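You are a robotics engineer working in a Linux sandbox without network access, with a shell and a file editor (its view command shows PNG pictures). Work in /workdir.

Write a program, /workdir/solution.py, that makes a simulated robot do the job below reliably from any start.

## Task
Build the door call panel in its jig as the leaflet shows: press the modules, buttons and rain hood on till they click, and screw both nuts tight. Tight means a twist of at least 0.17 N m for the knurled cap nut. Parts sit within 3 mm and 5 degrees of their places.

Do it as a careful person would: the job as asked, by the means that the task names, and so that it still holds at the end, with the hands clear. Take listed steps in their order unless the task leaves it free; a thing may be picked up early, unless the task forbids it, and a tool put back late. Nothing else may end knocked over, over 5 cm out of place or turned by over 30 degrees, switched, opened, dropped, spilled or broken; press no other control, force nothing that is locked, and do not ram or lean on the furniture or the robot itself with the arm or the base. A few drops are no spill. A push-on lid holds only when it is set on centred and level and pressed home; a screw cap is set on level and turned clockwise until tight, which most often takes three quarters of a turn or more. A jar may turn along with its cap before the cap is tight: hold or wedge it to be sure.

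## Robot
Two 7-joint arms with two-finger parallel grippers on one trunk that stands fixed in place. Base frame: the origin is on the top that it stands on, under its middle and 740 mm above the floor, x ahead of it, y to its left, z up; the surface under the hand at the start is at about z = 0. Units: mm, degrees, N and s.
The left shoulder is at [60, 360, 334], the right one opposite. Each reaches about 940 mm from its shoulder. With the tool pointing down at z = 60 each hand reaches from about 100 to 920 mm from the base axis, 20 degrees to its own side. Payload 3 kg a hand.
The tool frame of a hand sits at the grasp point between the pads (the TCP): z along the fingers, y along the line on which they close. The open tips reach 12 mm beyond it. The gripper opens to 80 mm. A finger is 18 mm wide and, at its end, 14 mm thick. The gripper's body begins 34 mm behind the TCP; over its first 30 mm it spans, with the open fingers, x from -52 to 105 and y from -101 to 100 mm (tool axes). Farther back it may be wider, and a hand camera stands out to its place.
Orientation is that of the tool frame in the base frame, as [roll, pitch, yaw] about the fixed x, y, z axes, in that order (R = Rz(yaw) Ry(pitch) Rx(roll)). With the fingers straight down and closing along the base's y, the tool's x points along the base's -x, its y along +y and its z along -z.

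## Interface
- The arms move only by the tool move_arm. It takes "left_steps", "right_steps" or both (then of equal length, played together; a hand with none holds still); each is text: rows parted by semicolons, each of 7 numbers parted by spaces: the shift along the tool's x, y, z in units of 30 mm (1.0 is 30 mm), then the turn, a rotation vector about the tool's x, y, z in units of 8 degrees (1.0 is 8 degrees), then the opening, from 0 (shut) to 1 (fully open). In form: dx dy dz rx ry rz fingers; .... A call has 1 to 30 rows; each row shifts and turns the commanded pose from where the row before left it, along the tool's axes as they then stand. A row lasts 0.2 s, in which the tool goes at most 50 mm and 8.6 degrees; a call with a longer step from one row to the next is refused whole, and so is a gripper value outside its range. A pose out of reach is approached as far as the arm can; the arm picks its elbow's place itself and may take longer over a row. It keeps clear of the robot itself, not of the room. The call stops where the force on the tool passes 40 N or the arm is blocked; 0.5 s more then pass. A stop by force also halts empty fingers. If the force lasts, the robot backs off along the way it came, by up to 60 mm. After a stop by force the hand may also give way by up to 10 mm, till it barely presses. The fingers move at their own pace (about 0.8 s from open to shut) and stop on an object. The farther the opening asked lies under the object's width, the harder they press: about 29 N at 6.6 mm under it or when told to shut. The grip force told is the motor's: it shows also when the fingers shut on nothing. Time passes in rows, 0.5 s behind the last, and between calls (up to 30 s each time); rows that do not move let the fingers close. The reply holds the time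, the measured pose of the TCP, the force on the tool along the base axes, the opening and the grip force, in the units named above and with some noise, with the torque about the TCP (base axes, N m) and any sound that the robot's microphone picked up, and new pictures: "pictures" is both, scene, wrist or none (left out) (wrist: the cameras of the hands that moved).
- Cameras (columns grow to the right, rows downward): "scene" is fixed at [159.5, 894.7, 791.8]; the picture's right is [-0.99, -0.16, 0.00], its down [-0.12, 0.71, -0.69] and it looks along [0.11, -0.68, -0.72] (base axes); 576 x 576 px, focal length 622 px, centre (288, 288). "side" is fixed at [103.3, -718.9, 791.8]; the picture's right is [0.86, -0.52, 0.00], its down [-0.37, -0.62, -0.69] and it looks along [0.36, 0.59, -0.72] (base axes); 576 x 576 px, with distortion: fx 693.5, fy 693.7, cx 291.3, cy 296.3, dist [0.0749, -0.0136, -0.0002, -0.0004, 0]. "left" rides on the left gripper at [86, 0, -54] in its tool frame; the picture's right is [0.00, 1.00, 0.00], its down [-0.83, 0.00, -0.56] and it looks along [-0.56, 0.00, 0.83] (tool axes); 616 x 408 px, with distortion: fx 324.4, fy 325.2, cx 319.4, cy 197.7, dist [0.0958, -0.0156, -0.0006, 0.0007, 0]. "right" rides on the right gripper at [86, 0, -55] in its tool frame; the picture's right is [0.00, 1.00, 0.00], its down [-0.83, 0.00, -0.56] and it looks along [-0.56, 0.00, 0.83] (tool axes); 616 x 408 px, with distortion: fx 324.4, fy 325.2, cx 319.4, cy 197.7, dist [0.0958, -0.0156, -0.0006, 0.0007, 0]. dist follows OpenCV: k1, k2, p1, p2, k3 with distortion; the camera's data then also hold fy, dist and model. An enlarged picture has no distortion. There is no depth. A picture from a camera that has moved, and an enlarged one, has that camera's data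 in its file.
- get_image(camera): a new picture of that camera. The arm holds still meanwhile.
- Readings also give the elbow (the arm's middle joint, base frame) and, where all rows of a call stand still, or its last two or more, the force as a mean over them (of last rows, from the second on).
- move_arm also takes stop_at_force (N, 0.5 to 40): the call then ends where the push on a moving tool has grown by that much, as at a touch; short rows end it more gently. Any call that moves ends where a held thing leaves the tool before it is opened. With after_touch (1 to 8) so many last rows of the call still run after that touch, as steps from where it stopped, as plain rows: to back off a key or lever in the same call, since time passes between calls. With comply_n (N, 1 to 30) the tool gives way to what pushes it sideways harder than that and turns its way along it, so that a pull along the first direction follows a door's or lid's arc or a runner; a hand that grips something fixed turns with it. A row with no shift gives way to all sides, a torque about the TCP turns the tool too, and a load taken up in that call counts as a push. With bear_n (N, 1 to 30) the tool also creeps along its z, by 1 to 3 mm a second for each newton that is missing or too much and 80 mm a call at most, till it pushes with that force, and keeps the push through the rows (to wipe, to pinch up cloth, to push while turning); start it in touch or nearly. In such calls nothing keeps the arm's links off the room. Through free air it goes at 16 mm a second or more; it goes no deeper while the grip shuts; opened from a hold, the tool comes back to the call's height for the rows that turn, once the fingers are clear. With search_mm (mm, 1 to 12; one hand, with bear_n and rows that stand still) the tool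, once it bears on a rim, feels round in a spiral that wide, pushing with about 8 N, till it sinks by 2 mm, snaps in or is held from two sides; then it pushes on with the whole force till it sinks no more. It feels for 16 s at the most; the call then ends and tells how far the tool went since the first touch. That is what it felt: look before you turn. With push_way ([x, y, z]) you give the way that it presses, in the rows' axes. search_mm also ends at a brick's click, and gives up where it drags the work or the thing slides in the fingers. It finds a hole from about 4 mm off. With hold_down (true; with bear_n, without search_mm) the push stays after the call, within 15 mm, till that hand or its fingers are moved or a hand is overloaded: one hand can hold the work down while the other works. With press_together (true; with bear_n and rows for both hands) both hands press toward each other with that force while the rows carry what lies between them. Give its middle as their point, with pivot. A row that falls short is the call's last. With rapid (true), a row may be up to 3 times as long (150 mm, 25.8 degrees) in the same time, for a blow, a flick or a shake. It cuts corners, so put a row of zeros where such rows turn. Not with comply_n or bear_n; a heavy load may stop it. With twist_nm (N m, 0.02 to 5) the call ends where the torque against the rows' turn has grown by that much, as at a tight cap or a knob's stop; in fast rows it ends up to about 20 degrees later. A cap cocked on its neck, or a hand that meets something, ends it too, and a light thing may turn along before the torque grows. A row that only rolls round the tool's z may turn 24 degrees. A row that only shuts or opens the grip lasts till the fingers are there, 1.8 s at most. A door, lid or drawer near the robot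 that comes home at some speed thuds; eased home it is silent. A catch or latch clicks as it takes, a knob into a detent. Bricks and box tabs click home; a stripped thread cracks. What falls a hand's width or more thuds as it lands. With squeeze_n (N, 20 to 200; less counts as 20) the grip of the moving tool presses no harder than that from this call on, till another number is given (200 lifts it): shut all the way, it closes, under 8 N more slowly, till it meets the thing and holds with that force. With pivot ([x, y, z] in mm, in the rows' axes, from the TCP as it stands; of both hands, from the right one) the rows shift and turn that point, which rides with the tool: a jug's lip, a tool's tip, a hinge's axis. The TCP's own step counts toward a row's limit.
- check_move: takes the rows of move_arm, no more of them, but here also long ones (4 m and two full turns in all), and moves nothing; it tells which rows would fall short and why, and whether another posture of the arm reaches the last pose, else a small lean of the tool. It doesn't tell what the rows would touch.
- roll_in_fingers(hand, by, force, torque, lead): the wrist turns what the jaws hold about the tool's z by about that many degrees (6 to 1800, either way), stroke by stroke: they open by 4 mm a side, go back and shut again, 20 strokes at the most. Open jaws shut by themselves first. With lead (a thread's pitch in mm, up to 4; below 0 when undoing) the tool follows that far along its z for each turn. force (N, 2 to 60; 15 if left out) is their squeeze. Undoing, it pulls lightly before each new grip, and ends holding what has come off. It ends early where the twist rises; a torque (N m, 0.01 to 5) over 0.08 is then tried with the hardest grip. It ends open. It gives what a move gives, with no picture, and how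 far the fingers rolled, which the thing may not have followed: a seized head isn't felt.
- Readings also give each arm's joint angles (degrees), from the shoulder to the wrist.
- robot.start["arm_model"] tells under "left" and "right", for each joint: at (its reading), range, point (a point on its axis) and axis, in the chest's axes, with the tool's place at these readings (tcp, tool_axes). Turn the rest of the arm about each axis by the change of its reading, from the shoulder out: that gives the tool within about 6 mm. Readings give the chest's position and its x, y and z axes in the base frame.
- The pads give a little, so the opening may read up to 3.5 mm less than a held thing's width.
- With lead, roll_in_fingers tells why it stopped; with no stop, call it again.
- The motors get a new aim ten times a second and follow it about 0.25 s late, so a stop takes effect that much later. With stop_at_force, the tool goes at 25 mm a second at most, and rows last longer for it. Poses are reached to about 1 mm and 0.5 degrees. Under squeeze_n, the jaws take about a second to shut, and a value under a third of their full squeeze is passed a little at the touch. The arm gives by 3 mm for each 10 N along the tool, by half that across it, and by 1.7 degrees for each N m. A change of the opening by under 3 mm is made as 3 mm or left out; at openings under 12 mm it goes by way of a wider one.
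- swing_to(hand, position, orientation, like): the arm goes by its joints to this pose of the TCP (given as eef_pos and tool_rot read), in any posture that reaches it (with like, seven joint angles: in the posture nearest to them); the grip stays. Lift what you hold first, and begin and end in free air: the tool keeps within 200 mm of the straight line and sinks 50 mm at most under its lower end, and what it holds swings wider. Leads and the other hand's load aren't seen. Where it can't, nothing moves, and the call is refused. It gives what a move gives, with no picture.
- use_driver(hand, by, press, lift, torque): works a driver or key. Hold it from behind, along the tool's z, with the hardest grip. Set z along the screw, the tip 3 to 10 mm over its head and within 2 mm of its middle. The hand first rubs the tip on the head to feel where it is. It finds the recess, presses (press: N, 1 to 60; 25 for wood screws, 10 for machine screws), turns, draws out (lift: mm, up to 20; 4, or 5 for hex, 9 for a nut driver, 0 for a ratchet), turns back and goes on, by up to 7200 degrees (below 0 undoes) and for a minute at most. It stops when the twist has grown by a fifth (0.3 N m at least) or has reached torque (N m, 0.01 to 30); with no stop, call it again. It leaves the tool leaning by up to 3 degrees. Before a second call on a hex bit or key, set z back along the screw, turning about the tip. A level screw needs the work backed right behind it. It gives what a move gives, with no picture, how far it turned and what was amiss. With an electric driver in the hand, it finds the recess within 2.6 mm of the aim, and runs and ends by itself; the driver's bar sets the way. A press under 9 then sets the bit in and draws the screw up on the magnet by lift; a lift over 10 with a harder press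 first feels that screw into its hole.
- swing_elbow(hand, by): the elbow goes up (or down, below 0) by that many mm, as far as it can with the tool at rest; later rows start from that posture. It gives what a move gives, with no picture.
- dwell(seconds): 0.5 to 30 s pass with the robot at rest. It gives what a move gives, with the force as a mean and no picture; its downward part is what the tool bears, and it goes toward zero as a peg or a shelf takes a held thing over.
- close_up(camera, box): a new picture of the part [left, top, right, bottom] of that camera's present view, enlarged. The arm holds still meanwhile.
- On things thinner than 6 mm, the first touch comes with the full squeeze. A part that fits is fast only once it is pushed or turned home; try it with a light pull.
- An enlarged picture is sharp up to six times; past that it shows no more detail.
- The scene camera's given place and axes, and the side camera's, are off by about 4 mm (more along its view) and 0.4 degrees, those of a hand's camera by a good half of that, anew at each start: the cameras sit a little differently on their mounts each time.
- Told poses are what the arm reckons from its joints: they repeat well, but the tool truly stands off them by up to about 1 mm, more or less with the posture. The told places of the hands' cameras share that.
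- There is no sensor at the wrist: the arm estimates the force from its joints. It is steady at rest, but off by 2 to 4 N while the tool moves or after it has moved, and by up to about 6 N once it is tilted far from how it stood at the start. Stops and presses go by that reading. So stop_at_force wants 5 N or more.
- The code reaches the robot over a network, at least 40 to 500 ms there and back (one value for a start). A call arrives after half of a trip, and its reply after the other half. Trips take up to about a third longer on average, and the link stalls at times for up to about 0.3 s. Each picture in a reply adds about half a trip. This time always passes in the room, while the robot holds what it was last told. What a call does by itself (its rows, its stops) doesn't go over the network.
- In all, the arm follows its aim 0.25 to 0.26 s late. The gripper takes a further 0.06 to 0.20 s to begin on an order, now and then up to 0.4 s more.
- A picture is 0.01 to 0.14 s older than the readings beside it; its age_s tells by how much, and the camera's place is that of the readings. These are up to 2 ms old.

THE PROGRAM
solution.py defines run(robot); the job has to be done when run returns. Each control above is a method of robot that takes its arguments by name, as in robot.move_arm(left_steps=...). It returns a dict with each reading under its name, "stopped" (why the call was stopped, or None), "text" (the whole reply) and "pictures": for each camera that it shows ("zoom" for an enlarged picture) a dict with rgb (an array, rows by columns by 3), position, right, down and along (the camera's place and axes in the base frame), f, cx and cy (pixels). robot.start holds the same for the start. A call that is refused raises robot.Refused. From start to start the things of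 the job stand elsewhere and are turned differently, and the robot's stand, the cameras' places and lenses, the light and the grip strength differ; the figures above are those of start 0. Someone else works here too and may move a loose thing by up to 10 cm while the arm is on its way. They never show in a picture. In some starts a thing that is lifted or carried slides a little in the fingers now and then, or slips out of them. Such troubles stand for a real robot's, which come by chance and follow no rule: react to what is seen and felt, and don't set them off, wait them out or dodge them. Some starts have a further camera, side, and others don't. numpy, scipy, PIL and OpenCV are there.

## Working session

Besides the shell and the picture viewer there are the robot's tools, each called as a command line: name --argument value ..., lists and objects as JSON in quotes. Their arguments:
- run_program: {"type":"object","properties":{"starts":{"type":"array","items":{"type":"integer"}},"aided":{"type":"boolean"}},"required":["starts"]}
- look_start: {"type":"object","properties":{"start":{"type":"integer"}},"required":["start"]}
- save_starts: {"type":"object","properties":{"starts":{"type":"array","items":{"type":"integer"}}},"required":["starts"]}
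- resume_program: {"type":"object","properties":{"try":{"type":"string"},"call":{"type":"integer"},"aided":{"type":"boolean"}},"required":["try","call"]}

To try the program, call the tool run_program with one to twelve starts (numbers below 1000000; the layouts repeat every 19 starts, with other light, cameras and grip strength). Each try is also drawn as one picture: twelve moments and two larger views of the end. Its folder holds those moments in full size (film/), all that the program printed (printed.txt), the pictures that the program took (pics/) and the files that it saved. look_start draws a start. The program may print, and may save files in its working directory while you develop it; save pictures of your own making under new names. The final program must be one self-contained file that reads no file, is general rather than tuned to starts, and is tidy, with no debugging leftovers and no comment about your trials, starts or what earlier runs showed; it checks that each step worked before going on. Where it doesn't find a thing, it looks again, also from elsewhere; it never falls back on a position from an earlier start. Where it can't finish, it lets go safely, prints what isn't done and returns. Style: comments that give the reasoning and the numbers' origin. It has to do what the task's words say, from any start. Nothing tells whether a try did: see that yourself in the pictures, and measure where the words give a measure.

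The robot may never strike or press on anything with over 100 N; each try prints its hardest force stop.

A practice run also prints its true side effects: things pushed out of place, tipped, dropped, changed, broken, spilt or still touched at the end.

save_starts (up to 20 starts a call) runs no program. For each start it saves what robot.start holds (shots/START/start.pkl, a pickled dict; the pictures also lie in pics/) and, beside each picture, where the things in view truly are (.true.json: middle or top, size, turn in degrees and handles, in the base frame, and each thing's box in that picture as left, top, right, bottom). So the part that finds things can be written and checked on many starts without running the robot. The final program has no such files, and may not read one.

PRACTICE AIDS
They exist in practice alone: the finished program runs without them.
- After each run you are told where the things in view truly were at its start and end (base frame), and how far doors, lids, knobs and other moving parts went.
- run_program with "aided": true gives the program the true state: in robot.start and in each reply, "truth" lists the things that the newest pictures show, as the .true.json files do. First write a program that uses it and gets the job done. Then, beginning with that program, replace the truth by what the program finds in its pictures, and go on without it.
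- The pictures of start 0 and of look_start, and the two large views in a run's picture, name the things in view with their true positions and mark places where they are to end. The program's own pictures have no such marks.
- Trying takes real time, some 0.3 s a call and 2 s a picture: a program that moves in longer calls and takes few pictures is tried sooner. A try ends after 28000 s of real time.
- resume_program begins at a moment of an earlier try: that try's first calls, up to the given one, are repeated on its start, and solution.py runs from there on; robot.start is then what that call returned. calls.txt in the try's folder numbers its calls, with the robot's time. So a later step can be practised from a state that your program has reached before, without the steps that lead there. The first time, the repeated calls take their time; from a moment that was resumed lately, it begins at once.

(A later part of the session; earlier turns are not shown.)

```bash
cd /workdir; cat src/70_job.py
```

```text
# ---------------------------------------------------------------------------------------------
# The job
# ---------------------------------------------------------------------------------------------

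# The leaflet's steps: each part, its place along the panel and its height over the table.
STEPS = [('backplate', 0, 10), ('board', 0, 20.6),
         *[(kind, x, 22.3) for kind, (x, *_) in MODULES.items()],
         ('fascia', 0, 26), ('nut', -STUD_X, 45.5), ('nut', STUD_X, 45.5), ('hood', -117.5, 36.5)]
CLICKING = (*MODULES, 'hood')
SQUEEZE = 40        # N; enough to press a part home, yet a nut slips before its thread suffers
TWIST = 0.35        # N m; twice what the nuts need, as the arm's estimate of it is rough
THREAD = 6.5        # mm that a nut goes down its stud, at 1 mm a turn
# From close by, 0.6 and more of a shape's edges are found in its true pose, and 0.4 in a wrong one.
GOOD, MATCH = 0.56, 0.45


class Job:
    def __init__(self, robot):
        self.jig, self.parts = Thing('jig'), [Thing(*step) for step in STEPS]
        self.room = Room([self.jig, *self.parts])
        self.arms = left, right = [Arm(robot, name, self.room) for name in ('left', 'right')]
        left.other, right.other = right, left
        self.finder, self.planner = Finder(self.room, self.arms), Planner(self.room, self.arms)
        self.troubles = Trouble, robot.Refused
        self.origin = None      # where the part in the hand was picked up

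    # -- the panel --

    @property
    def built(self):
        """The parts that are on so far; they shift together within the jig's play."""
        return [part for part in self.parts if part.fitted] or [self.jig]

    def seat(self, part, like=np.eye(4)):
        """Where a part belongs; of the ways that it may face there, the one most like a pose."""
        base = self.built[0]
        seat = base.pose @ inverse(base.seat) @ part.seat
        return min((seat @ S for S in part.shape.symmetries), key=lambda T: apart(T, like)[1])

    def miss(self, part):
        return corner_miss(part.shape, part.pose, self.seat(part, part.pose))

    def lies_on_seat(self, part):
        """Whether a part lacks no more than its last push or turns; any other is taken off."""
        limit = THREAD + 3 if part.kind == 'nut' else 4.5 if part.kind in CLICKING else 0
        return part.pose is not None and self.miss(part) < limit

    def view_seat(self, arm, part):
        """Take a picture round a part's seat, and measure in it where the panel stands."""
        corners = box_corners(part.shape.bounds + [[[-45, 45], [-15, 15], [0, 0]]])
        view = arm.look(apply(self.seat(part), corners))
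        built, base, fingers = self.built, self.built[0], view.blockers
        view.blockers = fingers + self.room.known([self.jig, *built])
        places = [inverse(base.pose) @ thing.pose for thing in built]
        panel = joined([(thing.shape, T) for thing, T in zip(built, places)])
        level = on_table(*base.pose[:2, 3], heading(base.pose[:3, 0])) @ base.seat
        error = 4 if base is self.jig else 1.2      # the jig has been seen from afar only
        pose, support = fit_pose(panel, level, [view], [error, error, 0.7, 0.05, 0.05, error / 4])
        if support < 0.7 * MATCH:       # many of the panel's edges lie in its own shade
            raise Trouble('the panel does not look as it should')
        for thing, T in zip(built, places):
            thing.pose = pose @ T
        view.blockers = fingers + [thing.item for thing in built]
        return view

    def check_seat(self, arm, part):
        """Measure a part that was just let go; gives how far its corners are off their places."""
        view = self.view_seat(arm, part)
        shape, seat, tilt = part.shape, self.seat(part, part.pose), 120 / part.shape.size.max()
        # It lies either on its seat, or some mm higher and aslant.
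        fits = [fit_pose(shape, shift(z=z) @ seat, [view], np.repeat([error, error * tilt], 3))
                for z, error in ((0, 1), (5, 2.5))]
        part.pose, support = max(fits, key=lambda fit: fit[1] + 0.03 * (fit is fits[0]))
        if support < MATCH:
            part.lose()
            raise Trouble(f'the {part.kind} does not show on its seat')
        return self.miss(part)

    # -- carrying --

    def approach(self, arm, tool):
        self.planner.at = arm, tool
        arm.hover(tool)

    def reach(self, part, move):
        """Look at a part from close by, and bring the open fingers to it."""
        arm, shape = move.arm, part.shape
        arm.grip(move.width + JAW_ROOM)
        self.approach(arm, part.pose @ move.grasp)
        view = arm.look(apply(part.pose, box_corners(shape.bounds + (-12, 12))))
        view.blockers += self.room.known([part])
        freedom = aslant(shape, part.pose, 1) if part.aslant else [lying(shape, 2.5)]
        pose, support = fit_pose(shape, part.pose, [view], *freedom)
        # In poor light a true pose may show less, so each new search lowers the bar. Of a part that
        # stands on its end, most edges run toward the camera and cannot be found.
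        bar = max(GOOD - 0.04 * (1 + part.searches), MATCH)
        if support < (bar / 2 if shape.stands(pose) else bar):
            part.lose()
            raise Trouble(f'the {part.kind} is not where it was')
        part.pose, tool = pose, pose @ move.grasp
        arm.move(shift(z=arm.aim[2, 3] - tool[2, 3]) @ tool)
        if arm.touch(tool, 12) and arm.aim[2, 3] > tool[2, 3] + 2:
            raise Trouble(f'the hand met something over the {part.kind}')

    def take(self, part, move):
        self.reach(part, move)
        move.arm.grip(0, squeeze_n=SQUEEZE)
        # The pads give, so the opening may read up to 3.5 mm short.
        if not -3.5 < move.arm.read('opening') - move.width < 1.5:
            raise Trouble(f'the fingers did not close on the {part.kind} as planned')

    def pick(self, part, move):
        self.take(part, move)
        arm, self.origin = move.arm, part.pose
        arm.load = Load(part, inverse(part.pose) @ arm.aim, move.width)
        self.room.snapped, part.searches = False, 0
        part.lose()
        arm.rise(arm.aim)

    def view_load(self, arm, slide):
        """Measure how the part sits between the pads, along which it may have slid so many mm."""
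        shape, grasp = arm.load.thing.shape, arm.load.grasp
        guess = arm.pose @ inverse(grasp)
        view = arm.look(apply(guess, box_corners(shape.bounds + (-10, 10))))
        exposed = len(view.visible(shape, guess))
        view.blockers += self.room.known()
        pose, support = fit_pose(shape, guess, [view], [slide, 0.3, slide, 0.7, 3, 0.7], arm.pose)
        # It may have slid further, or swung about the line between the pads. Behind a neighbour,
        # too few of its edges show to tell that.
        if support < GOOD and len(view.visible(shape, guess)) > 0.7 * exposed:
            guesses = [arm.pose @ shift(x, 0, z) @ turn(y=angle) @ inverse(grasp)
                       for x, z, angle in itertools.product((-4, 4), (-2, 5), (0, -14, 14))]
            fits = [fit_pose(shape, T, [view], [3, 0.3, 3, 1, 5, 1], arm.pose) for T in guesses]
            pose, support = max([(pose, support + 0.1), *fits], key=lambda fit: fit[1])
            if support < MATCH:
                raise Trouble(f'the {arm.load.thing.kind} does not show in the fingers')
        arm.load = arm.load._replace(grasp=inverse(pose) @ arm.pose)
        return pose

    def lower(self, arm, target):
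        """Lower the load to a pose till it touches; gives how far over that it stopped."""
        self.view_load(arm, 2)
        tool = target @ arm.load.grasp
        arm.move(shift(z=max(arm.aim[2, 3] - tool[2, 3], 40)) @ tool)
        arm.touch(shift(z=-6) @ tool, 36)
        return arm.pose[2, 3] - tool[2, 3]

    def lay_down(self, arm, target, result):
        self.approach(arm, target @ arm.load.grasp)
        if self.lower(arm, target) > 4:
            raise Trouble('something lies in the way on the table')
        arm.load.thing.put(result)
        arm.let_go()

    # -- fitting --

    def height_over(self, arm, target):
        """How far the load's highest end stands over its seat; infinite if it is beside it."""
        if self.room.snapped:
            return 0.0
        corners = box_corners(arm.load.thing.shape.bounds)
        off = apply(self.view_load(arm, 0.8), corners) - apply(target, corners)
        return off[:, 2].max() if norm(off[:, :2].mean(0)) < 5 else np.inf

    def feel(self, arm, width):
        """Feel round for the seat under the load; tells whether it sank in or is held there."""
        return bool(arm.move(rest=4, bear_n=8, search_mm=width, push_way=list(-arm.aim[2, :3])))

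    def insert(self, arm, target):
        """Bring the load onto its seat, by feel where it hangs on a rim; gives its pose there."""
        part = arm.load.thing
        for attempt in range(3):
            self.lower(arm, target)
            # A module goes in to 2 mm over its seat; it hangs at 3.5 mm on its header's chamfer and
            # at 6.5 mm on its top. An end of a long part hangs at 5 mm or more.
            height = self.height_over(arm, target)
            if part.kind == 'camera' and height > 5.6 and (part.tries < 3 or attempt):
                # Its top is square but its socket is oblong, so it may be a quarter turn off. Both
                # ways get a plain try first, as feeling round would push it off the header.
                arm.load = arm.load._replace(grasp=turn(z=-90) @ arm.load.grasp)
                self.origin = self.origin @ turn(z=90)
                break
            if 3 < height < 15:
                self.feel(arm, 2 + attempt)
                height = self.height_over(arm, target)
            if height <= 3:
                return shift(z=height) @ target
            arm.rise(target @ arm.load.grasp)
        raise Trouble(f'the {part.kind} does not go onto its seat')

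    def set_on_stud(self, arm, target):
        """As insert, for a nut. The stud's tip enters it by 1 mm only, which is felt, not seen."""
        for width in (3, 4, 5):
            self.lower(arm, target)
            start = arm.aim
            if self.feel(arm, width):
                stud = shift(*difference(start, arm.aim)[:2]) @ target
                if self.height_over(arm, stud) < THREAD + 1.5:
                    return shift(z=THREAD) @ stud
            arm.rise(target @ arm.load.grasp)
        raise Trouble('the nut does not go onto its stud')

    def press(self, arm):
        """Press a held part till it clicks. It takes up to 25 N; the arm gives 9 mm under 30 N."""
        arm.move(shift(z=-16) @ arm.aim, step=1.5, stop_at_force=30)

    def press_hood(self, arm, hood):
        """Press with a fingertip on each side wall; no more than it takes, lest they slip off."""
        for _ in range(12):
            if not self.room.snapped and arm.read('contact_force')[2] < 27:
                arm.move(shift(z=-2) @ arm.aim, step=1)     # about 7 N more
        # Rocked from finger to finger, it is at some point pressed by both alike.
        axis, top = np.cross(arm.aim[:3, 1], (0, 0, 1)), hood.middle + (0, 0, 12)
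        for angle in (1, 3, 5):
            if not self.room.snapped:
                poses = [nudge(arm.aim, np.r_[0, 0, 0, a * axis], top) for a in (-angle, angle, 0)]
                if arm.move(*poses, rate=0.6, bear_n=30, push_way=list(-arm.aim[2, :3])):
                    return

    def free_turn(self, arm, stud, way):
        """The poses through which the hand can turn about a stud, clockwise or back."""
        q, poses = arm.joints, []
        for angle in range(8, 170, 8):
            tool = screwed(stud, way * angle) @ arm.aim
            q, reached = arm.chain.solve(tool[None], q, free=True)
            if not reached[0] or arm.chain.slack(q)[0] < 4 or arm.self_gap(q)[0] < 0:
                break
            poses.append(tool)
        while poses and not arm.can(*poses):
            poses = poses[:-2]
        return poses

    def screw(self, arm, nut, move):
        """Turn a nut down stroke by stroke; tells whether it is tight.

        The torque's estimate may stop a stroke for nothing, so it has to stop three in a row.
        """
        seat_z, stops = self.seat(nut)[2, 3], 0
        left = nut.pose[2, 3] - seat_z      # in mm, and so in turns
        # Each mm too deep gives a push of 3 N; the first stroke needs one to make the thread catch.
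        for depth in [2.2] + [1] * 60:
            start, poses = arm.aim, self.free_turn(arm, nut.pose, 1)
            poses = [shift(z=-depth - 8 * i / 360) @ T for i, T in enumerate(poses)]
            # A turn past the thread's end means that a weak grip slips short of the twist.
            stopped = arm.move(*poses, twist_nm=TWIST if left > -1 else 0.7 * TWIST)
            angle = apart(start, arm.pose)[1]
            left -= angle / 360
            nut.pose = shift(z=seat_z + max(left, 0) - nut.pose[2, 3]) @ nut.pose
            stops = stops + 1 if stopped else 0
            if stops >= 3 and angle < 60:
                return 'torque' in stopped and left < 1.5
            if left < -4:
                break
            arm.grip(move.width + JAW_ROOM)
            # The next grip is the planned one, centred on the nut where it now stands.
            yaw = heading(arm.aim[:3, 1]) - heading((nut.pose @ move.grasp)[:3, 1])
            arm.move(nut.pose @ turn(z=yaw) @ move.grasp)
            arm.move(*self.free_turn(arm, nut.pose, -1))
            arm.grip(0, squeeze_n=SQUEEZE)
            if abs(arm.read('opening') - move.width) > 3:
                break
        return False

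    def put_on(self, part, move):
        """Carry a part to its seat; the fingers still hold it there."""
        # The arm's errors change with its posture, so the seat is measured in the one that counts.
        arm = move.arm
        arm.grip(move.width + JAW_ROOM)
        self.approach(arm, move.target @ move.grasp)
        self.view_seat(arm, part)
        target = self.seat(part, move.target)
        self.pick(part, move)
        self.approach(arm, target @ arm.load.grasp)
        part.tries += 1
        part.put((self.set_on_stud if part.kind == 'nut' else self.insert)(arm, target))
        part.seated, arm.load = True, None

    def fit(self, part, move):
        """Take a part to its seat, unless it lies there already, and fix it there."""
        arm = move.arm
        if part.seated and part.kind == 'hood':
            self.reach(part, move)
            self.press_hood(arm, part)
        else:
            (self.take if part.seated else self.put_on)(part, move)
            # Pressed by one wall, the hood would only tilt.
            by_wall = part.kind == 'hood' and (move.width < 10 or abs(move.grasp[1, 3]) > 5)
            if part.kind in CLICKING and not by_wall:
                self.press(arm)
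        fast = self.screw(arm, part, move) if part.kind == 'nut' else part.kind not in CLICKING
        arm.let_go()
        if not (part.kind in CLICKING and self.room.snapped):
            miss = self.check_seat(arm, part)
            if miss > 3.5 or not fast:      # 3 mm are allowed, and the camera is good to half a mm
                part.seated, part.aslant = self.lies_on_seat(part), True
                raise Trouble(f'the {part.kind} is not home yet')
        if part is not self.parts[0]:
            part.pose = self.seat(part, part.pose)
        part.fitted = True

    # -- the whole --

    def recover(self, part):
        """Put back what is held, and lift the hands clear."""
        self.planner.failures.append(self.planner.at)
        self.planner.at = None
        for arm in self.arms:
            if arm.load:
                with contextlib.suppress(Trouble):
                    arm.rise(arm.aim)
                    self.lay_down(arm, self.origin, self.origin)
                    return
            if arm.load:        # it cannot go back, so it is set down right here
                with contextlib.suppress(Trouble):
                    arm.touch(shift(z=-arm.aim[2, 3]) @ arm.aim, 0)
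                part.lose(arm.aim[:3, 3])
            if arm.load or arm.aim[2, 3] < 90:      # the finished panel stands 70 mm high
                arm.let_go()

    def advance(self, part, straight):
        """Make one move with a part: to its seat, or to a spot for a new grip."""
        move = self.planner.plan(part, self.seat(part), straight)
        if move.arm is None:
            part.lose()
            raise Trouble(f'no way is found to move the {part.kind}')
        if move.result is None:
            self.fit(part, move)
        else:
            self.pick(part, move)
            self.lay_down(move.arm, move.target, move.result)
            # On its rim a nut looks much the same both ways round, so it is sought anew once flat.
            if part.kind == 'nut' and self.origin[2, 2] < 0.5 < move.result[2, 2]:
                part.lose()

    def attempt(self, part, straight=True):
        if part.pose is None:
            if not self.finder.seek(part):
                raise Trouble(f'the {part.kind} is not found')
            part.seated = self.lies_on_seat(part)
        try:
            self.advance(part, straight)
        except self.troubles as trouble:
            print(f'Trying again: {trouble}.')
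            self.recover(part)

    def explore(self):
        for arm in self.arms:
            # The leaflet stands 265 mm high, from x = 500 on.
            up = shift(z=420 - arm.aim[2, 3]) @ arm.aim
            arm.move(shift(z=np.clip(350 - arm.aim[2, 3], 0, 100)) @ arm.aim,
                     shift(x=min(0, 520 - up[0, 3])) @ up)
        self.finder.survey()
        if self.jig.pose is None and not self.finder.seek(self.jig):
            raise Trouble('the jig is not found')
        self.jig.seated = True

    def is_cramped(self, part):
        """Whether a loose part lies so near the jig that the panel will be in the hand's way."""
        if part.pose is None or part.seated:
            return False
        # Half a module, and a finger beside it.
        return box_distance(self.jig.shape.bounds, apply(inverse(self.jig.pose), part.middle)) < 28

    def build(self):
        for step, part in enumerate(self.parts):
            if part.kind == 'camera':       # from here on the panel grows tall
                for other in self.parts[step + 1:]:
                    if not other.shape.is_long and self.is_cramped(other):
                        self.attempt(other, straight=False)
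            for _ in range(18):
                if not part.fitted:
                    self.attempt(part)
            if not part.fitted:
                raise Trouble(f'the {part.kind} could not be fitted')


def run(robot):
    job = Job(robot)
    try:
        job.explore()
        job.build()
    except job.troubles as trouble:
        print(f'Giving up: {trouble}.')
    for arm in job.arms:
        with contextlib.suppress(*job.troubles):
            arm.travel(PARKED)
    left = [part.kind for part in job.parts if not part.fitted]
    print(f'Not done: {", ".join(left)}.' if left else 'The panel is built.')
```

```bash
cd /workdir; ls runs/065_start4131/pics | grep png | sort -n | tr '\n' ' '; echo; head -3 runs/065_start4131/calls.txt; awk '$4=="move_arm" && $2>1700' runs/065_start4131/calls.txt | awk '{printf "%s(%s) ", $1, $2}'; ls runs/065_start4131/film
```

```text
000_left.png 000_right.png 000_scene.png 000_side.png 014_zoom.png 016_zoom.png 021_zoom.png 040_zoom.png 042_zoom.png 048_zoom.png 053_zoom.png 055_zoom.png 058_zoom.png 060_zoom.png 063_zoom.png 065_zoom.png 068_zoom.png 070_zoom.png 072_zoom.png 075_zoom.png 077_zoom.png 084_zoom.png 089_zoom.png 100_zoom.png 106_zoom.png 110_zoom.png 114_zoom.png 139_zoom.png 153_zoom.png 160_zoom.png 179_zoom.png 212_zoom.png 218_zoom.png 230_zoom.png 235_zoom.png 240_zoom.png 246_zoom.png 254_zoom.png 259_zoom.png 271_zoom.png 276_zoom.png 283_zoom.png 296_zoom.png 302_zoom.png 314_zoom.png 319_zoom.png 325_zoom.png 331_zoom.png 340_zoom.png 365_zoom.png 393_zoom.png 400_zoom.png 414_zoom.png 419_zoom.png 429_zoom.png 442_zoom.png 444_zoom.png 446_zoom.png 448_zoom.png 454_zoom.png 468_zoom.png 494_zoom.png 509_zoom.png 541_zoom.png 546_zoom.png 557_zoom.png 562_zoom.png 565_zoom.png 595_zoom.png 606_zoom.png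 636_zoom.png 648_zoom.png 650_zoom.png 656_zoom.png 668_zoom.png 678_zoom.png 683_zoom.png 694_zoom.png 699_zoom.png 702_zoom.png 732_zoom.png 743_zoom.png 773_zoom.png 778_zoom.png 788_zoom.png 794_zoom.png 797_zoom.png 806_zoom.png 817_zoom.png 829_zoom.png 834_zoom.png 844_zoom.png 849_zoom.png 852_zoom.png 860_zoom.png 865_zoom.png 877_zoom.png 879_zoom.png 902_zoom.png 913_zoom.png 944_zoom.png 956_zoom.png 958_zoom.png 960_zoom.png 986_zoom.png 999_zoom.png 1027_zoom.png 1031_zoom.png 1040_zoom.png 1045_zoom.png 1054_zoom.png 1059_zoom.png 1084_zoom.png 1087_zoom.png 1090_zoom.png 1093_zoom.png 1096_zoom.png 1100_zoom.png 1103_zoom.png 1106_zoom.png 1110_zoom.png 1113_zoom.png 1116_zoom.png 1119_zoom.png 1122_zoom.png 1125_zoom.png 1131_zoom.png 1136_zoom.png 1152_zoom.png 1157_zoom.png 1162_zoom.png 1166_zoom.png 1181_zoom.png 1187_zoom.png 1192_zoom.png 1195_zoom.png 1198_zoom.png 1201_zoom.png 1206_zoom.png 1221_zoom.png 1225_zoom.png 1227_zoom.png 1231_zoom.png 1246_zoom.png 1250_zoom.png 1254_zoom.png 1258_zoom.png 1261_zoom.png 1265_zoom.png 1268_zoom.png 1271_zoom.png 1274_zoom.png 1277_zoom.png 1281_zoom.png 1284_zoom.png 1287_zoom.png 1290_zoom.png 1310_zoom.png 1318_zoom.png 1346_zoom.png 1353_zoom.png 1375_zoom.png 1384_zoom.png 1409_zoom.png 1431_zoom.png 1456_zoom.png 1479_zoom.png 1488_zoom.png 1499_zoom.png 1503_zoom.png 1514_zoom.png 1519_zoom.png 1522_zoom.png 1525_zoom.png 1530_zoom.png 1533_zoom.png 1536_zoom.png 1541_zoom.png 1544_zoom.png 1550_zoom.png 1561_zoom.png 1565_zoom.png 1575_zoom.png 1581_zoom.png 1584_zoom.png 1587_zoom.png 1592_zoom.png 1595_zoom.png 1598_zoom.png 1603_zoom.png 1606_zoom.png 1612_zoom.png 1625_zoom.png 1631_zoom.png 1663_zoom.png 1667_zoom.png 1670_zoom.png 1674_zoom.png 1677_zoom.png 1680_zoom.png 1683_zoom.png 1686_zoom.png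 1690_zoom.png 1693_zoom.png 1696_zoom.png 1700_zoom.png 1703_zoom.png 1706_zoom.png 1710_zoom.png 1713_zoom.png 1716_zoom.png 1720_zoom.png 1724_zoom.png 1730_zoom.png 1746_zoom.png 1751_zoom.png 1755_zoom.png 1759_zoom.png 1774_zoom.png 1780_zoom.png 1784_zoom.png 1789_zoom.png 1803_zoom.png 1807_zoom.png 1809_zoom.png 1813_zoom.png 1829_zoom.png 1833_zoom.png 1837_zoom.png 1840_zoom.png 1843_zoom.png 1846_zoom.png 1849_zoom.png 1853_zoom.png 1856_zoom.png 1859_zoom.png 1863_zoom.png 1866_zoom.png 1869_zoom.png 1873_zoom.png 1876_zoom.png 1879_zoom.png 1882_zoom.png 1885_zoom.png 1889_zoom.png 1892_zoom.png 1895_zoom.png 1899_zoom.png 
1 2.3 s move_arm
2 4.9 s move_arm
3 6.9 s swing_to
966(1723.9) 967(1726.6) 968(1728.7) 969(1729.9) 970(1731.5) 975(1738.1) 976(1740.1) 977(1744.1) 980(1748.6) 981(1751.3) 982(1752.9) 983(1754.6) 984(1757.0) 993(1766.0) 994(1768.8) 995(1770.8) 996(1772.8) 997(1774.4) 1015(1810.1) 1082(1944.3) 1220(2215.7) 1240(2253.0) 1241(2255.9) 1242(2257.6) 1243(2259.4) 1248(2275.5) 1249(2278.2) 1250(2280.2) 1251(2281.8) 1252(2292.2) 1275(2332.6) 1276(2335.6) 1277(2337.4) 1282(2354.9) 1283(2357.9) 1284(2359.5) 1304(2406.4) 1305(2409.2) 1306(2410.6) 1307(2412.2) 1312(2431.0) 1313(2434.1) 1314(2435.7) 1337(2485.0) 1338(2488.0) 1339(2489.6) 1359(2538.6) 1360(2541.2) 1361(2542.8) 1362(2544.5) 1383(2594.5) 1384(2597.1) 1385(2598.5) 1386(2600.1) 1406(2653.0) 1407(2655.7) 1408(2657.7) 1409(2659.2) 1410(2660.8) 1415(2665.2) 1416(2667.5) 1417(2671.9) 1418(2673.1) 1419(2674.7) 1420(2677.3) 1430(2691.3) 1431(2694.1) 1432(2696.1) 1433(2697.8) 1434(2699.5) 1440(2708.7) 1441(2710.6) 1442(2714.1) 1445(2733.4) 1448(2736.8) 1451(2739.7) 1452(2741.7) 1453(2744.8) 1456(2759.0) 1459(2762.4) 1462(2765.3) 1463(2767.3) 1464(2770.8) 1467(2778.2) 1470(2781.7) 1471(2783.5) 1476(2791.5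) 1477(2793.5) 1478(2798.0) 1479(2799.2) 1480(2801.1) 1481(2803.5) 1491(2819.8) 1492(2822.5) 1493(2824.5) 1494(2826.2) 1495(2828.1) 1501(2837.2) 1502(2839.2) 1503(2842.8) 1506(2854.7) 1509(2858.1) 1512(2861.0) 1513(2863.1) 1514(2866.6) 1517(2882.2) 1520(2885.7) 1523(2888.5) 1524(2890.5) 1525(2894.2) 1528(2902.8) 1531(2906.3) 1532(2907.9) 1537(2915.9) 1538(2918.3) 1539(2922.9) 1540(2924.6) 1541(2926.3) 1542(2928.7) 1556(2947.2) 1557(2950.0) 1558(2952.0) 1559(2953.9) 1560(2955.7) 1564(2963.2) 1584(3004.6) 1666(3176.8) 00_0s.png
01_81s.png
02_172s.png
03_339s.png
04_651s.png
05_898s.png
06_1105s.png
07_1509s.png
08_2060s.png
09_2559s.png
10_2985s.png
11_3482s.png
```

```bash
cd /workdir; cat src/60_arm.py
```

```text
# ---------------------------------------------------------------------------------------------
# An arm: rows, swings, routes and its camera
# ---------------------------------------------------------------------------------------------

class Trouble(Exception):
    """A step did not go as planned; the caller looks again and makes a new plan."""


# A held thing, the tool's pose in its frame, and its width between the pads.
Load = collections.namedtuple('Load', 'thing grasp width')

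JAW_ROOM = 8        # how much wider than a part the fingers come and go
LINK_ROOM = 13      # what check_move keeps free between the robot's links
HOVER = 60          # from so high over a grasp, the hand's camera sees the part and all round it

# Facing backward, an arm turns the narrow side of its shoulder to the other one's work.
PARKED = np.array([-158.0, 12, 0, 108, 0, 60, -45])


def divided(path, step):
    """A path of postures with more put in, so that no joint turns by over a step at a time."""
    return np.vstack([np.linspace(a, b, 2 + int(np.abs(b - a).max() / step))
                      for a, b in zip(path, path[1:])])


class Arm:
    def __init__(self, robot, name, room):
        self.robot, self.name, self.room, self.reply = robot, name, room, robot.start
        self.chain = Chain(robot.start['arm_model'][name], np.array(robot.start['chest position']))
        self.other, self.rng = None, np.random.default_rng(0)
        self.aim = self.pose                        # the commanded pose, which rows add to
        self.gap = min(self.read('opening'), 80.0)  # the commanded opening
        self.load = None                            # what the fingers hold
        picture = robot.start['pictures'][name]
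        self.camera = inverse(self.pose) @ camera_pose(picture)     # in the tool frame
        self.lens = {key: picture[key] for key in ('f', 'cx', 'cy', 'dist')}
        self.size = np.array(picture['rgb'].shape[1::-1])
        self.mat = None                             # the mat's colour in this camera

    def note(self, reply):
        self.reply = self.other.reply = reply
        # A push fit snaps as it goes home, and pops if it is pulled off again.
        heard = ' '.join(line for line in reply['text'].splitlines() if line.startswith('heard'))
        for sound in re.findall('snap|pop', heard):
            self.room.snapped = sound == 'snap'
        # A held thing reads up to 3.5 mm narrower than it is, so only the reply misses a thin one.
        gone = 'left the tool' in reply['text']
        if self.load and (gone or self.read('opening') < self.load.width - 5):
            thing, self.load, self.aim = self.load.thing, None, self.pose
            thing.lose(self.pose[:3, 3])
            raise Trouble(f'the {thing.kind} slipped out of the fingers')

    def read(self, key):
        return self.reply[f'{self.name}_{key}']

    @property
    def pose(self):
        T = shift(*self.read('eef_pos'))
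        T[:3, :3] = Rotation.from_euler('xyz', self.read('tool_rot'), degrees=True).as_matrix()
        return T

    @property
    def joints(self):
        return np.array(self.read('joint angles'))

    # -- straight moves --

    def rows(self, poses, step, rate, rest=0):
        """Calls whose rows lead from the commanded pose through the poses, then stand still.

        A row goes `step` mm and `rate` degrees at most; the robot allows 50 and 8.6.
        """
        rows, at = [], self.aim
        for A, B in zip((self.aim, *poses), poses):
            way, angle = apart(A, B)
            n = max(1, math.ceil(way / step), math.ceil(angle / rate))
            for i in range(n):
                # The robot rounds a row to 0.1 mm, so each one makes up for the one before.
                D = inverse(at) @ nudge(A, difference(A, B) * (i + 1) / n)
                by, about = D[:3, 3].round(1), rotvec(D).round(1)
                at = at @ shift(*by) @ turn(*about)
                rows.append([*by / 30, *about / 8])
        rows = [' '.join(f'{v:.5f}' for v in [*row, self.gap / 80])
                for row in rows + [[0] * 6] * rest]
        return [{f'{self.name}_steps': '; '.join(rows[i:i + 30])} for i in range(0, len(rows), 30)]

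    def can(self, *poses):
        """Whether the robot's own check lets the tool pass through these poses from here."""
        return 'fall short' not in self.robot.check_move(**self.rows(poses, 2000, 90)[0])['text']

    def move(self, *poses, step=30.0, rate=8.3, rest=0, **options):
        """Move straight through the poses; gives why the call was stopped, or None."""
        for steps in self.rows(poses, step, rate, rest):
            self.note(self.robot.move_arm(**steps, **options))
            short = 'out of reach' in self.reply['text']
            if short or self.reply['stopped']:
                self.aim = self.pose
                return self.reply['stopped'] or 'out of reach'
        self.aim = self.pose if 'bear_n' in options else [self.aim, *poses][-1]
        return None

    def touch(self, tool, slow):
        """Move to a pose till something is felt, the last mm at 10 mm/s; tells whether it was.

        The force reads up to 4 N off in motion; the arm's lag adds 8 N to the 8 N that stop it.
        """
        return bool(self.move(shift(z=slow) @ tool, step=10, stop_at_force=8)
                    or self.move(tool, step=2, stop_at_force=8))

    def grip(self, gap, **options):
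        if gap != self.gap:
            self.gap = min(gap, 80.0)
            self.move(rest=1, **options)

    # -- postures and routes --

    def body(self, other=PARKED):
        """The rest of the robot as this arm's obstacles, with the other arm in a posture."""
        axes = [arm.chain.shoulder[:2] for arm in (self, self.other)]
        # check_move keeps the hand 101 mm off a base's axis.
        bases = [(*axis, z, 101 if z < 170 else 72) for axis in axes for z in range(20, 300, 20)]
        # The mast between the bases: a puck, a plate on it, and a pole that leans backward.
        mast = [*[(0, 0, z, 50) for z in (10, 40)],
                *[(x, y, 98, 19) for x in range(45, -100, -15) for y in (-11, 11)],
                *[((100 - z) / 5, 0, z, 22) for z in range(115, 640, 15)]]
        return np.vstack([bases, mast, self.other.chain.links(other)[0] + [0, 0, 0, LINK_ROOM]])

    def self_gap(self, q, other=PARKED):
        """How far each posture keeps the arm and its hand off the rest of the robot."""
        body, links = self.body(other), self.chain.links(q)
        back = np.linalg.inv(self.chain.forward(q)[0])
        near = np.concatenate([np.broadcast_to(body, (len(q), *body.shape)), links[:, :5]], 1)
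        local = near[..., :3] @ back[:, :3, :3].transpose(0, 2, 1) + back[:, None, :3, 3]
        hand = (box_distance(hand_boxes(40)[:-1], local) - near[..., 3]).min(1)
        foreign = np.hypot(*(body[:, :2] - self.chain.shoulder[:2]).T) > 1
        forearm, shoulder = links[:, 8:, None], links[:, None, :2]
        folded = np.linalg.norm((forearm - shoulder)[..., :3], axis=3)
        folded -= forearm[..., 3] + shoulder[..., 3]
        return np.minimum.reduce([hand, sphere_gap(links[:, :7], body[foreign]),
                                  sphere_gap(links[:, 8:], body), folded.min((1, 2)) - LINK_ROOM])

    def postures(self, targets, rise=0):
        """For each tool pose: the best posture so high over it, from which the tool can come
        straight down, and its cost (infinite where there is none)."""
        best, least = np.zeros((len(targets), 7)), np.full(len(targets), np.inf)
        for elbow in (0.0, -40.0, 40.0):
            index = np.flatnonzero(least > 1.5)
            if not len(index):
                break
            q, reached = self.chain.natural(targets[index], elbow)
            q, index = q[reached], index[reached]
            if not len(index):
                continue
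            top, reached = self.chain.solve(shift(z=rise) @ targets[index], q, free=True)
            gap = np.min([(self.self_gap(p), self.room.link_gap(self.chain.links(p)[:, 5:]))
                          for p in (q, top)], (0, 1))
            # The arm is stretched when the fourth joint reads about 27.
            slack = np.min([(self.chain.slack(p), (p[:, 3] - 33) / 2) for p in (q, top)], (0, 1))
            cost = (np.maximum(30 - gap, 0) / 15 + np.maximum(6 - gap, 0) / 2
                    + np.maximum(12 - slack, 0) / 4
                    + np.maximum(np.abs(q[:, 4]) - 45, 0) / 60 + abs(elbow) / 40)
            cost[(gap < 0) | (slack < 2) | ~reached] = np.inf
            better = cost < least[index]
            best[index[better]], least[index[better]] = top[better], cost[better]
        return best, least

    def raised(self, q, rise):
        """The posture from which move_arm goes straight down to q, or None."""
        T = self.chain.forward(q)[0]
        for z in np.linspace(0, rise, math.ceil(abs(rise) / 25) + 1)[1:]:
            q, reached = self.chain.solve(shift(z=z) @ T, q, free=True)
            if not reached[0] or self.chain.slack(q)[0] < 2:
                return None
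        return q.reshape(7)

    def leg(self, start, goal, height):
        """Postures along the joints' own way, with the tool kept level or lifted to a height."""
        ends = []
        for q in (start, goal):
            ends.append(self.raised(q, max(height - self.chain.forward(q)[0][0, 2, 3], 0)))
            if ends[-1] is None:
                return None
        n = math.ceil(np.abs(ends[1] - ends[0])[:6].max() / 35 + 0.01)
        q = np.linspace(*ends, n + 1)
        T = self.chain.forward(q)[0]
        T[:, 2, 3] = np.linspace(T[0, 2, 3], T[-1, 2, 3], n + 1)
        level, reached = self.chain.solve(T, q)
        keep = reached & (np.abs(level - q).max(1) < 25) & (self.chain.slack(level) > 2)
        q[keep] = level[keep]
        return [start, *q, goal]

    def gaps(self, q):
        """Per posture: how far it keeps off the rest of the robot, and off the room."""
        links = self.room.link_gap(self.chain.links(q)[:, 5:])
        hand = self.room.travel_gap(self.chain.forward(q)[0], self.gap, self.load)
        return np.c_[self.self_gap(q, self.other.joints), np.minimum(links, hand)]

    def plain_route(self, start, goal, needed):
        """A path that goes up, across and down, as low as possible; None if there is none."""
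        # A detour leads over the middle of the table, or close round the arm's own base.
        vias = [np.r_[j1, j2, 0, j4, 0, j6, (start[6] + goal[6]) / 2]
                for j2, j4, j6 in ((-5, 150, 35), (-30, 140, 70))
                for j1 in ((start[0] + goal[0]) / 2, 30)]
        for height in (0, 110, 150, 220, 300, 380):
            for stops in [[start, goal]] + [[start, via, goal] for via in vias if height > 110]:
                legs = [self.leg(a, b, height) for a, b in zip(stops, stops[1:])]
                if None not in legs and (self.gaps(divided(sum(legs, []), 4)) >= needed).all():
                    return sum(legs, [])
        return None

    def random_route(self, start, goal, needed):
        """Grow clear paths from both ends toward random postures, till both reach the same one."""
        trees, spread = ([[start]], [[goal]]), np.array([25, 20, 8, 20, 25, 25, 60])
        for _ in range(300):
            target = start + self.rng.random() * (goal - start) + self.rng.normal(0, spread)
            target = target.clip(self.chain.low + 6, self.chain.high - 6)
            arrived = []
            for tree in trees:
                path = min(tree, key=lambda path: norm((path[-1] - target) / spread))
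                q = divided([path[-1], target], 4)
                clear = (self.gaps(q) >= needed).all(1)
                if clear.all() or clear.argmin() > 4:
                    tree.append([*path, target if clear.all() else q[clear.argmin() - 2]])
                arrived.append(clear.all())
            if all(arrived):
                return divided(trees[0][-1] + trees[1][-1][::-1], 45)
        return None

    def travel(self, goal, pose=None):
        """Swing to a posture along a clear route, and end at the pose given for it."""
        if goal is not PARKED and np.abs(self.other.joints - PARKED).max() > 15:
            self.other.travel(PARKED)
        for route in (self.plain_route, self.random_route, self.random_route):
            # A path keeps 5 mm off the robot and 15 mm off the room, or as much as its ends do.
            needed = np.minimum(self.gaps(np.array([self.joints, goal])).min(0), (5, 15)) - 2
            path = route(self.joints, goal, needed)
            if path is not None:
                with contextlib.suppress(self.robot.Refused):
                    return self.swing_along(path, pose)
        raise Trouble(f'the {self.name} arm has no clear way')

    def swing_along(self, path, pose):
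        for q in path:
            if np.abs(q - self.joints).max() < 2:
                continue
            # The arm's model is good to some mm only, so the very last pose is told exactly.
            last = pose is not None and np.abs(q - path[-1]).max() < 2
            T = pose if last else self.chain.forward(q)[0][0]
            angles = Rotation.from_matrix(T[:3, :3]).as_euler('xyz', degrees=True)
            try:
                reply = self.robot.swing_to(hand=self.name, position=T[:3, 3].tolist(),
                                            orientation=angles.tolist(), like=q.tolist())
                self.aim = T
                self.note(reply)
            except self.robot.Refused:
                # A swing keeps further off the robot's body than rows along the same way do.
                poses = [*self.chain.forward(divided([self.joints, q], 12))[0][1:-1], T]
                if not self.can(*poses):
                    raise
                self.move(*poses, step=15, rate=5)
            if self.reply['stopped'] or apart(T, self.pose)[0] > 4:
                self.aim = self.pose
                raise Trouble(f'the {self.name} arm stopped on its way')
        if pose is not None and max(apart(self.aim, pose)) > 0.1:
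            self.move(pose)

    def clear_height(self, tool):
        """How far over a pose the hand and its load are free to travel."""
        rises = np.arange(HOVER, 180, 10)
        poses = np.array([shift(z=z) @ tool for z in rises])
        return rises[self.room.travel_gap(poses, self.gap, self.load).clip(max=15).argmax()]

    def hover(self, tool):
        """Go over a pose, to a clear height if the arm reaches it, ready to come straight down."""
        for rise in (self.clear_height(tool), HOVER):
            (top,), (cost,) = self.postures(tool[None], rise)
            if np.isfinite(cost):
                self.travel(top, shift(z=rise) @ tool)
                if self.can(tool):
                    return
        raise Trouble(f'the {self.name} arm cannot reach down there')

    def rise(self, base):
        """Go straight up to the clear height over a pose below the tool."""
        way = base[2, 3] + self.clear_height(base) - self.aim[2, 3]
        if way > 1:
            self.move(shift(z=way) @ self.aim, step=15)

    def let_go(self):
        """Open the fingers a little, and lift them clear."""
        self.load = None
        if self.gap == 0:
            self.grip(self.read('opening') + JAW_ROOM + 0.5)
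        self.rise(self.aim)

    # -- the hand's camera --

    def look(self, points=None):
        """An undistorted picture: the whole view, or enlarged round some points."""
        # The camera's told place strays up to 2 mm from the tool's, so the settled tool's is used.
        self.note(self.robot.dwell(seconds=0.5))
        low, high = np.zeros(2), self.size
        if points is not None:
            p = apply(inverse(self.pose @ self.camera), points)
            xy = p[:, :2] / np.maximum(p[:, 2:], 1)
            r2 = np.square(xy).sum(1, keepdims=True).clip(max=1.5)
            k1, k2 = self.lens['dist'][:2]
            xy *= 1 + k1 * r2 + k2 * r2 ** 2
            uv = self.lens['f'] * xy + [self.lens['cx'], self.lens['cy']]
            low, high = uv.min(0).clip(0, self.size), uv.max(0).clip(0, self.size)
        half = np.maximum((high - low) / 2, self.size / 12)      # sharp up to six times
        middle = np.clip((low + high) / 2, half, self.size - half)
        box = [int(v) for v in (*(middle - half), *(middle + half))]
        picture = self.robot.close_up(camera=self.name, box=box)['pictures']['zoom']
        view = View(picture, self.pose @ self.camera, self.mat)
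        view.blockers = [(fingers_shape(round(self.read('opening'))), self.pose)]
        view.robot = np.vstack([self.body(self.other.joints), self.chain.links(self.joints)[0, :9]])
        view.robot[:, 3] = view.robot[:, 3].clip(min=32)    # so that none of the mast peeps out
        return view
```

```bash
cd /workdir; cat src/65_grasp.py
```

```text
# ---------------------------------------------------------------------------------------------
# Choosing the arm, the grasp, and a spot for a change of grip. Costs add up; 1 is a mild drawback.
# ---------------------------------------------------------------------------------------------

MOST_LEAN = 45      # beyond it the gripper's body meets the table

Grasps = collections.namedtuple('Grasps', 'poses widths costs ways')
# The part is let go at the target and comes to rest at the result, which is None for its seat.
Move = collections.namedtuple('Move', 'cost arm grasp width target result')
NO_MOVE = Move(np.inf, *[None] * 5)


@functools.lru_cache(maxsize=None)
def grasps(shape):
    """Every way to pinch a shape, as poses of the tool in its frame; `ways` numbers their turns."""
    # A pad is 18 mm square and ends at the fingertip.
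    pad = np.array([(x, 0, z) for x in np.linspace(-8, 8, 9) for z in np.linspace(-5, 11, 9)])
    rows, flips = [], (np.eye(4), turn(z=180))
    turns = shape.symmetries[:(len(shape.symmetries) + 1) // 2]     # the flips give the other half
    for way, (S, (axis, box, offsets, cost), lean) in enumerate(
            itertools.product(turns, shape.pinches, range(0, 360, 15))):
        onto_axis = turn(x=90 * (axis == 'z'), z=90 * (axis == 'x'))
        frame = S @ shift(*box.mean(0)) @ onto_axis
        half = np.abs((box[1] - box[0]) @ onto_axis[:3, :3]) / 2
        R = turn(y=lean) @ DOWN
        back = -R[:3, 2]
        for offset in offsets:
            # The fingers come along a ray through this point, and reach so deep past the surface.
            point = offset * np.eye(3)[np.abs(R[:3, 0]).argmax()]
            surface = ((half - np.sign(back) * point) / (np.abs(back) + 1e-9)).min()
            for depth in range(4, 20, 2):
                T = shift(*(point + back * (surface + TIP - depth))) @ R
                share = (np.abs(apply(T, pad)) <= half).all(1).mean()     # of the pad, that bears
                if share > 0.15:
                    total = cost + 4 * (1 - share) ** 2 + 2 * abs(offset) / shape.size[:2].max()
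                    rows += [(frame @ T @ F, 2 * half[1], total, 2 * way + i)
                             for i, F in enumerate(flips)]
    return Grasps(*map(np.array, zip(*rows)))


def hood_press(yaw, lean, gap):
    """The best (cost, pose) with the tips 8 mm over the hood's side walls, to push straight down.

    The hood clicks only under a push through its middle, and its walls slope down to the front.
    So a hand that turns or leans is shifted and rolled till its tips meet them at once and at
    opposite points.
    """
    x = np.arange(-27.5, 28)
    walls = np.array([np.c_[x, 0 * x + y, np.minimum(33, 34.5 - 0.6 * x)] for y in (-26, 26)])
    shifts = np.mgrid[-10:11:2, -10:11:2, 0:1].reshape(3, -1).T
    found = []
    for roll in range(-15, 16):
        T = turn(z=yaw) @ turn(x=roll) @ turn(y=lean) @ DOWN @ shift(z=-TIP)
        # The heights of the hand at which each point of a wall lies in the planes of a tip's faces.
        points = apply(inverse(T), walls - shifts[:, None, None])
        heights = (points[..., None] - hand_boxes(gap)[:2, None]) / (T[2, :3, None] + 1e-9)
        enter, leave = heights.max(-1).min(-1), heights.min(-1).max(-1)
        enter[enter < leave] = -99
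        first = enter.max(2)
        touching = enter > first[..., None] - 0.3
        middle = (touching @ x / touching.sum(2)).mean(1)
        # A wall should meet its 14 mm thick finger in the middle, or the finger slips off.
        across = np.abs((points[..., 1] * touching).sum(2) / touching.sum(2))
        costs = np.ptp(first, axis=1) + np.abs(middle) / 2.5 + 9 * (first.min(1) < 0)
        costs += (np.abs(across - gap / 2 - 7).max(1) / 6) ** 2
        i = costs.argmin()
        found.append((costs[i], shift(*shifts[i, :2], first[i].max() + 8) @ T))
    return min(found, key=lambda entry: entry[0])


@functools.lru_cache(maxsize=None)
def hood_presses():
    """As grasps, for a hood on its seat: an arm's base may leave no room for a square approach."""
    rows = []
    for yaw, lean in itertools.product(range(-48, 49, 12), range(-30, 31, 15)):
        gap = 52 / math.cos(math.radians(yaw)) - 14     # between the walls' middles, less a finger
        cost, T = hood_press(yaw, lean, gap)
        cost += (abs(yaw) + abs(lean)) / 15
        for flip in (0, 180):
            rows.append((T @ turn(z=flip), gap - JAW_ROOM, cost, len(rows)))
    return Grasps(*map(np.array, zip(*rows)))


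def holds(thing):
    return hood_presses() if thing.kind == 'hood' and thing.seated else grasps(thing.shape)


def lean_costs(thing, pose, most):
    """The fingers should point about straight down, with the thing at a pose.

    A long part is turned over by way of standing on its end. The gripper's body clears it only
    within 30 degrees of square, so the hand has to lean by 60 then.
    """
    most = 60 if thing.shape.stands(pose) else most
    lean = np.degrees(np.arccos(-(holds(thing).poses[:, :3, 2] @ pose[2, :3]).clip(-1, 1)))
    return np.where(lean > most + 3, np.inf, (lean / most) ** 2)


def screwed(stud, angle):
    """A clockwise turn about a stud's axis."""
    return stud @ turn(z=-angle) @ inverse(stud)


class Planner:
    def __init__(self, room, arms):
        self.room, self.arms = room, arms
        self.failures = []      # (arm, tool pose) where something went wrong
        self.at = None          # the same for where the work is going on
        self.obstacles, self.rated, self.effort = None, {}, 0       # kept while one plan is made

    def room_costs(self, thing, pose, wanted, picking):
        """What the wanted grasps cost on a thing at a pose, if the hand has under 5 mm of room."""
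        G = holds(thing)
        costs = self.rated.setdefault((pose.tobytes(), picking), np.full(len(wanted), np.nan))
        wanted = wanted & np.isnan(costs)
        obstacles = self.obstacles
        if picking:
            obstacles = np.vstack([obstacles, spheres(apply(pose, thing.shape.bulk), 0)])
        for width in np.unique(G.widths[wanted]):
            index = np.flatnonzero(wanted & (G.widths == width))
            boxes = hand_boxes(width + JAW_ROOM) if picking else hand_boxes(width, JAW_ROOM)
            # The gripper's body is known less well than its fingers.
            gaps = np.minimum(*[self.room.box_gaps(part, pose @ G.poses[index], obstacles, 0, 5)
                                for part in (boxes[:6], boxes[6:] + (-3, 3))])
            costs[index] = np.where(gaps < 0.8, np.inf, (5 - gaps) ** 2 / 6)
        return np.nan_to_num(costs, nan=np.inf, posinf=np.inf)

    def reach_costs(self, arm, tools, stud=None):
        """posture_costs, worked out once only for each pose."""
        known = self.rated.setdefault((arm, stud is None), {})
        keys = [T.tobytes() for T in tools.round(2) + 0.0]
        fresh = {key: T for key, T in zip(keys, tools) if key not in known}
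        if fresh:
            known.update(zip(fresh, self.posture_costs(arm, np.array([*fresh.values()]), stud)))
        return np.array([known[key] for key in keys])

    def posture_costs(self, arm, tools, stud):
        """What the postures cost. A nut needs a good first turn on its stud before it is let go."""
        q, costs = arm.postures(tools, HOVER)
        free = np.isfinite(costs)
        for angle in () if stud is None else (30, 60, 90, 120):
            further, cost = arm.postures(screwed(stud, angle) @ tools)
            free &= np.isfinite(cost) & (np.abs(further - q).max(1) < angle + 40)
            costs += np.where(free, cost / 6, 180 / angle)
        failed = np.zeros(len(tools))
        for other, T in filter(None, self.failures):
            off = inverse(T) @ tools
            alike = np.trace(off, axis1=1, axis2=2) > 3.9       # turned by under 18 degrees
            near = np.linalg.norm(off[:, :3, 3], axis=1) < 30
            failed += (other is arm) * near * np.where(alike, 1, 0.3)
        return costs + failed ** 2

    def moves(self, thing, pose, ends, most_lean, stud=None):
        """The ways for one arm to take a thing from a pose to some (target, result), best first."""
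        G, targets = holds(thing), np.array([target for target, _ in ends])
        leans = np.array([lean_costs(thing, T, most_lean) for T in targets])
        picks = G.costs + lean_costs(thing, pose, MOST_LEAN)
        picks[np.isinf(leans).all(0)] = np.inf
        picks += self.room_costs(thing, pose, np.isfinite(picks), True)
        rows = []
        for t, T in enumerate(targets):
            costs = picks + leans[t]
            costs += self.room_costs(thing, T, np.isfinite(costs), False)
            for way in np.unique(G.ways[np.isfinite(costs)]):
                g = np.where(G.ways == way, costs, np.inf).argmin()
                rows.append((costs[g], g, t))
        if not rows:
            return []
        costs, g, t = map(np.array, zip(*rows))
        found, (unique, spread) = [], np.unique(g, return_inverse=True)
        for arm in self.arms:
            totals = costs + self.reach_costs(arm, pose @ G.poses[unique])[spread]
            index = np.flatnonzero(np.isfinite(totals))
            if not len(index):
                continue
            totals[index] += self.reach_costs(arm, targets[t[index]] @ G.poses[g[index]], stud)
            found += [Move(totals[i], arm, G.poses[g[i]], G.widths[g[i]], *ends[t[i]])
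                      for i in np.flatnonzero(np.isfinite(totals))]
        return sorted(found, key=lambda move: move.cost)

    def to_seat(self, thing, pose, seat):
        """The best move right onto the seat; it has to push there, so the hand leans less."""
        targets = [pose] if thing.seated else [seat @ S for S in thing.shape.symmetries]
        stud = seat if thing.kind == 'nut' else None
        moves = self.moves(thing, pose, [(T, None) for T in targets], 30, stud)
        return moves[0] if moves else NO_MOVE

    def spots(self, pose, seat):
        """Free spots on the mat, apart from each other, the handiest first."""
        cells = GROUND[::4, ::4].reshape(-1, 3)
        cells = cells[self.room.on_mat(cells, 120)]
        obstacles = np.vstack([self.obstacles, self.arms[0].body()])
        obstacles = obstacles[obstacles[:, 2] < 200]
        free = cKDTree(obstacles[obstacles[:, 3] == 0, :2]).query(cells[:, :2])[0]
        for x, y, _, radius in obstacles[obstacles[:, 3] > 0]:
            free = np.minimum(free, np.hypot(*(cells[:, :2] - (x, y)).T) - radius)

        def stretch(arm, points):
            """With the tool down an arm reaches from 300 to 790 mm round its base."""
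            way = np.linalg.norm((points - arm.chain.shoulder)[..., :2], axis=-1)
            return np.square(np.maximum(np.abs(way - 540) - 100, 0) / 100)

        costs = np.maximum(90 - free, 0) / 20 + np.linalg.norm(cells - pose[:3, 3], axis=1) / 300
        costs += np.maximum(200 - cells[:, 0], 0) / 100     # between the bases, room is short
        for end in (pose[:3, 3], seat[:3, 3]):
            costs += np.min([stretch(arm, cells) + stretch(arm, end) for arm in self.arms], axis=0)
        costs[free < 40] = np.inf
        while np.isfinite(costs).any():
            spot = cells[costs.argmin()]
            yield spot
            costs[np.linalg.norm(cells - spot, axis=1) < 70] = np.inf

    def to_table(self, thing, pose, spot, rest):
        """The best moves that lay a thing down at a spot, one for each way that it may face.

        A small part that has to be turned over may be set down 15 degrees short, on one edge; it
        tips back only from 35 degrees on, so it falls into place as the fingers open.
        """
        shape, ends = thing.shape, []
        level = np.array([on_table(*spot[:2], yaw) @ rest for yaw in range(0, 360, 30)])
        gaps = self.room.box_gaps(shape.bounds, level, self.obstacles, -99, 15)
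        tilts = [np.eye(4)]
        if abs(pose[2, :3] @ rest[2, :3]) < 0.5 and not shape.is_long:
            tilts.append(turn(*(15 * np.cross(pose[2, :3], rest[2, :3]))))
        for result, tilt in itertools.product(level[gaps >= 15], tilts):
            edge = shape.corners[apply(result @ tilt, shape.corners)[:, 2].argmin()]
            edge = edge + (shape.middle - edge) * np.abs(rotvec(tilt)) / 15
            ends.append((result @ shift(*edge) @ tilt @ shift(*-edge), result))
        best = {}
        for move in self.moves(thing, pose, ends, MOST_LEAN) if ends else []:
            best.setdefault(move.result.tobytes(), move)
        return list(best.values())

    def plan(self, thing, seat, straight=True):
        self.obstacles, self.rated, self.effort = self.room.obstacles([thing]), {}, 0
        return self.best_move(thing, thing.pose, seat, 0 if thing.seated else 3, 20, straight)

    def best_move(self, thing, pose, seat, stops, spots, straight=True):
        """The next move that brings a part nearer to its seat, at the cost of all that remain.

        On its way the part may be laid down so many times, for each at one of so many spots: to
        get it out of a tight place, to pass it to the other arm, or to turn it a quarter over.
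        """
        best = self.to_seat(thing, pose, seat) if straight else NO_MOVE
        for rest in thing.shape.rests:
            onward = round(1 - rest[2, 2])      # the quarter turns that are left to do from there
            if onward >= stops or rest[2, 2] < pose[2, 2] - 0.8:
                continue
            for spot in itertools.islice(self.spots(pose, seat), spots):
                # A move costs about 3 and a stop 2. The longer the search, the less it asks for.
                if best.cost < 5 * (onward + 1) + 0.7 * self.effort or self.effort > 100:
                    break
                self.effort += 1
                for move in self.to_table(thing, pose, spot, rest)[:2]:
                    cost = move.cost + 2 + self.best_move(thing, move.result, seat, onward, 5).cost
                    best = move._replace(cost=cost) if cost < best.cost else best
        return best
```

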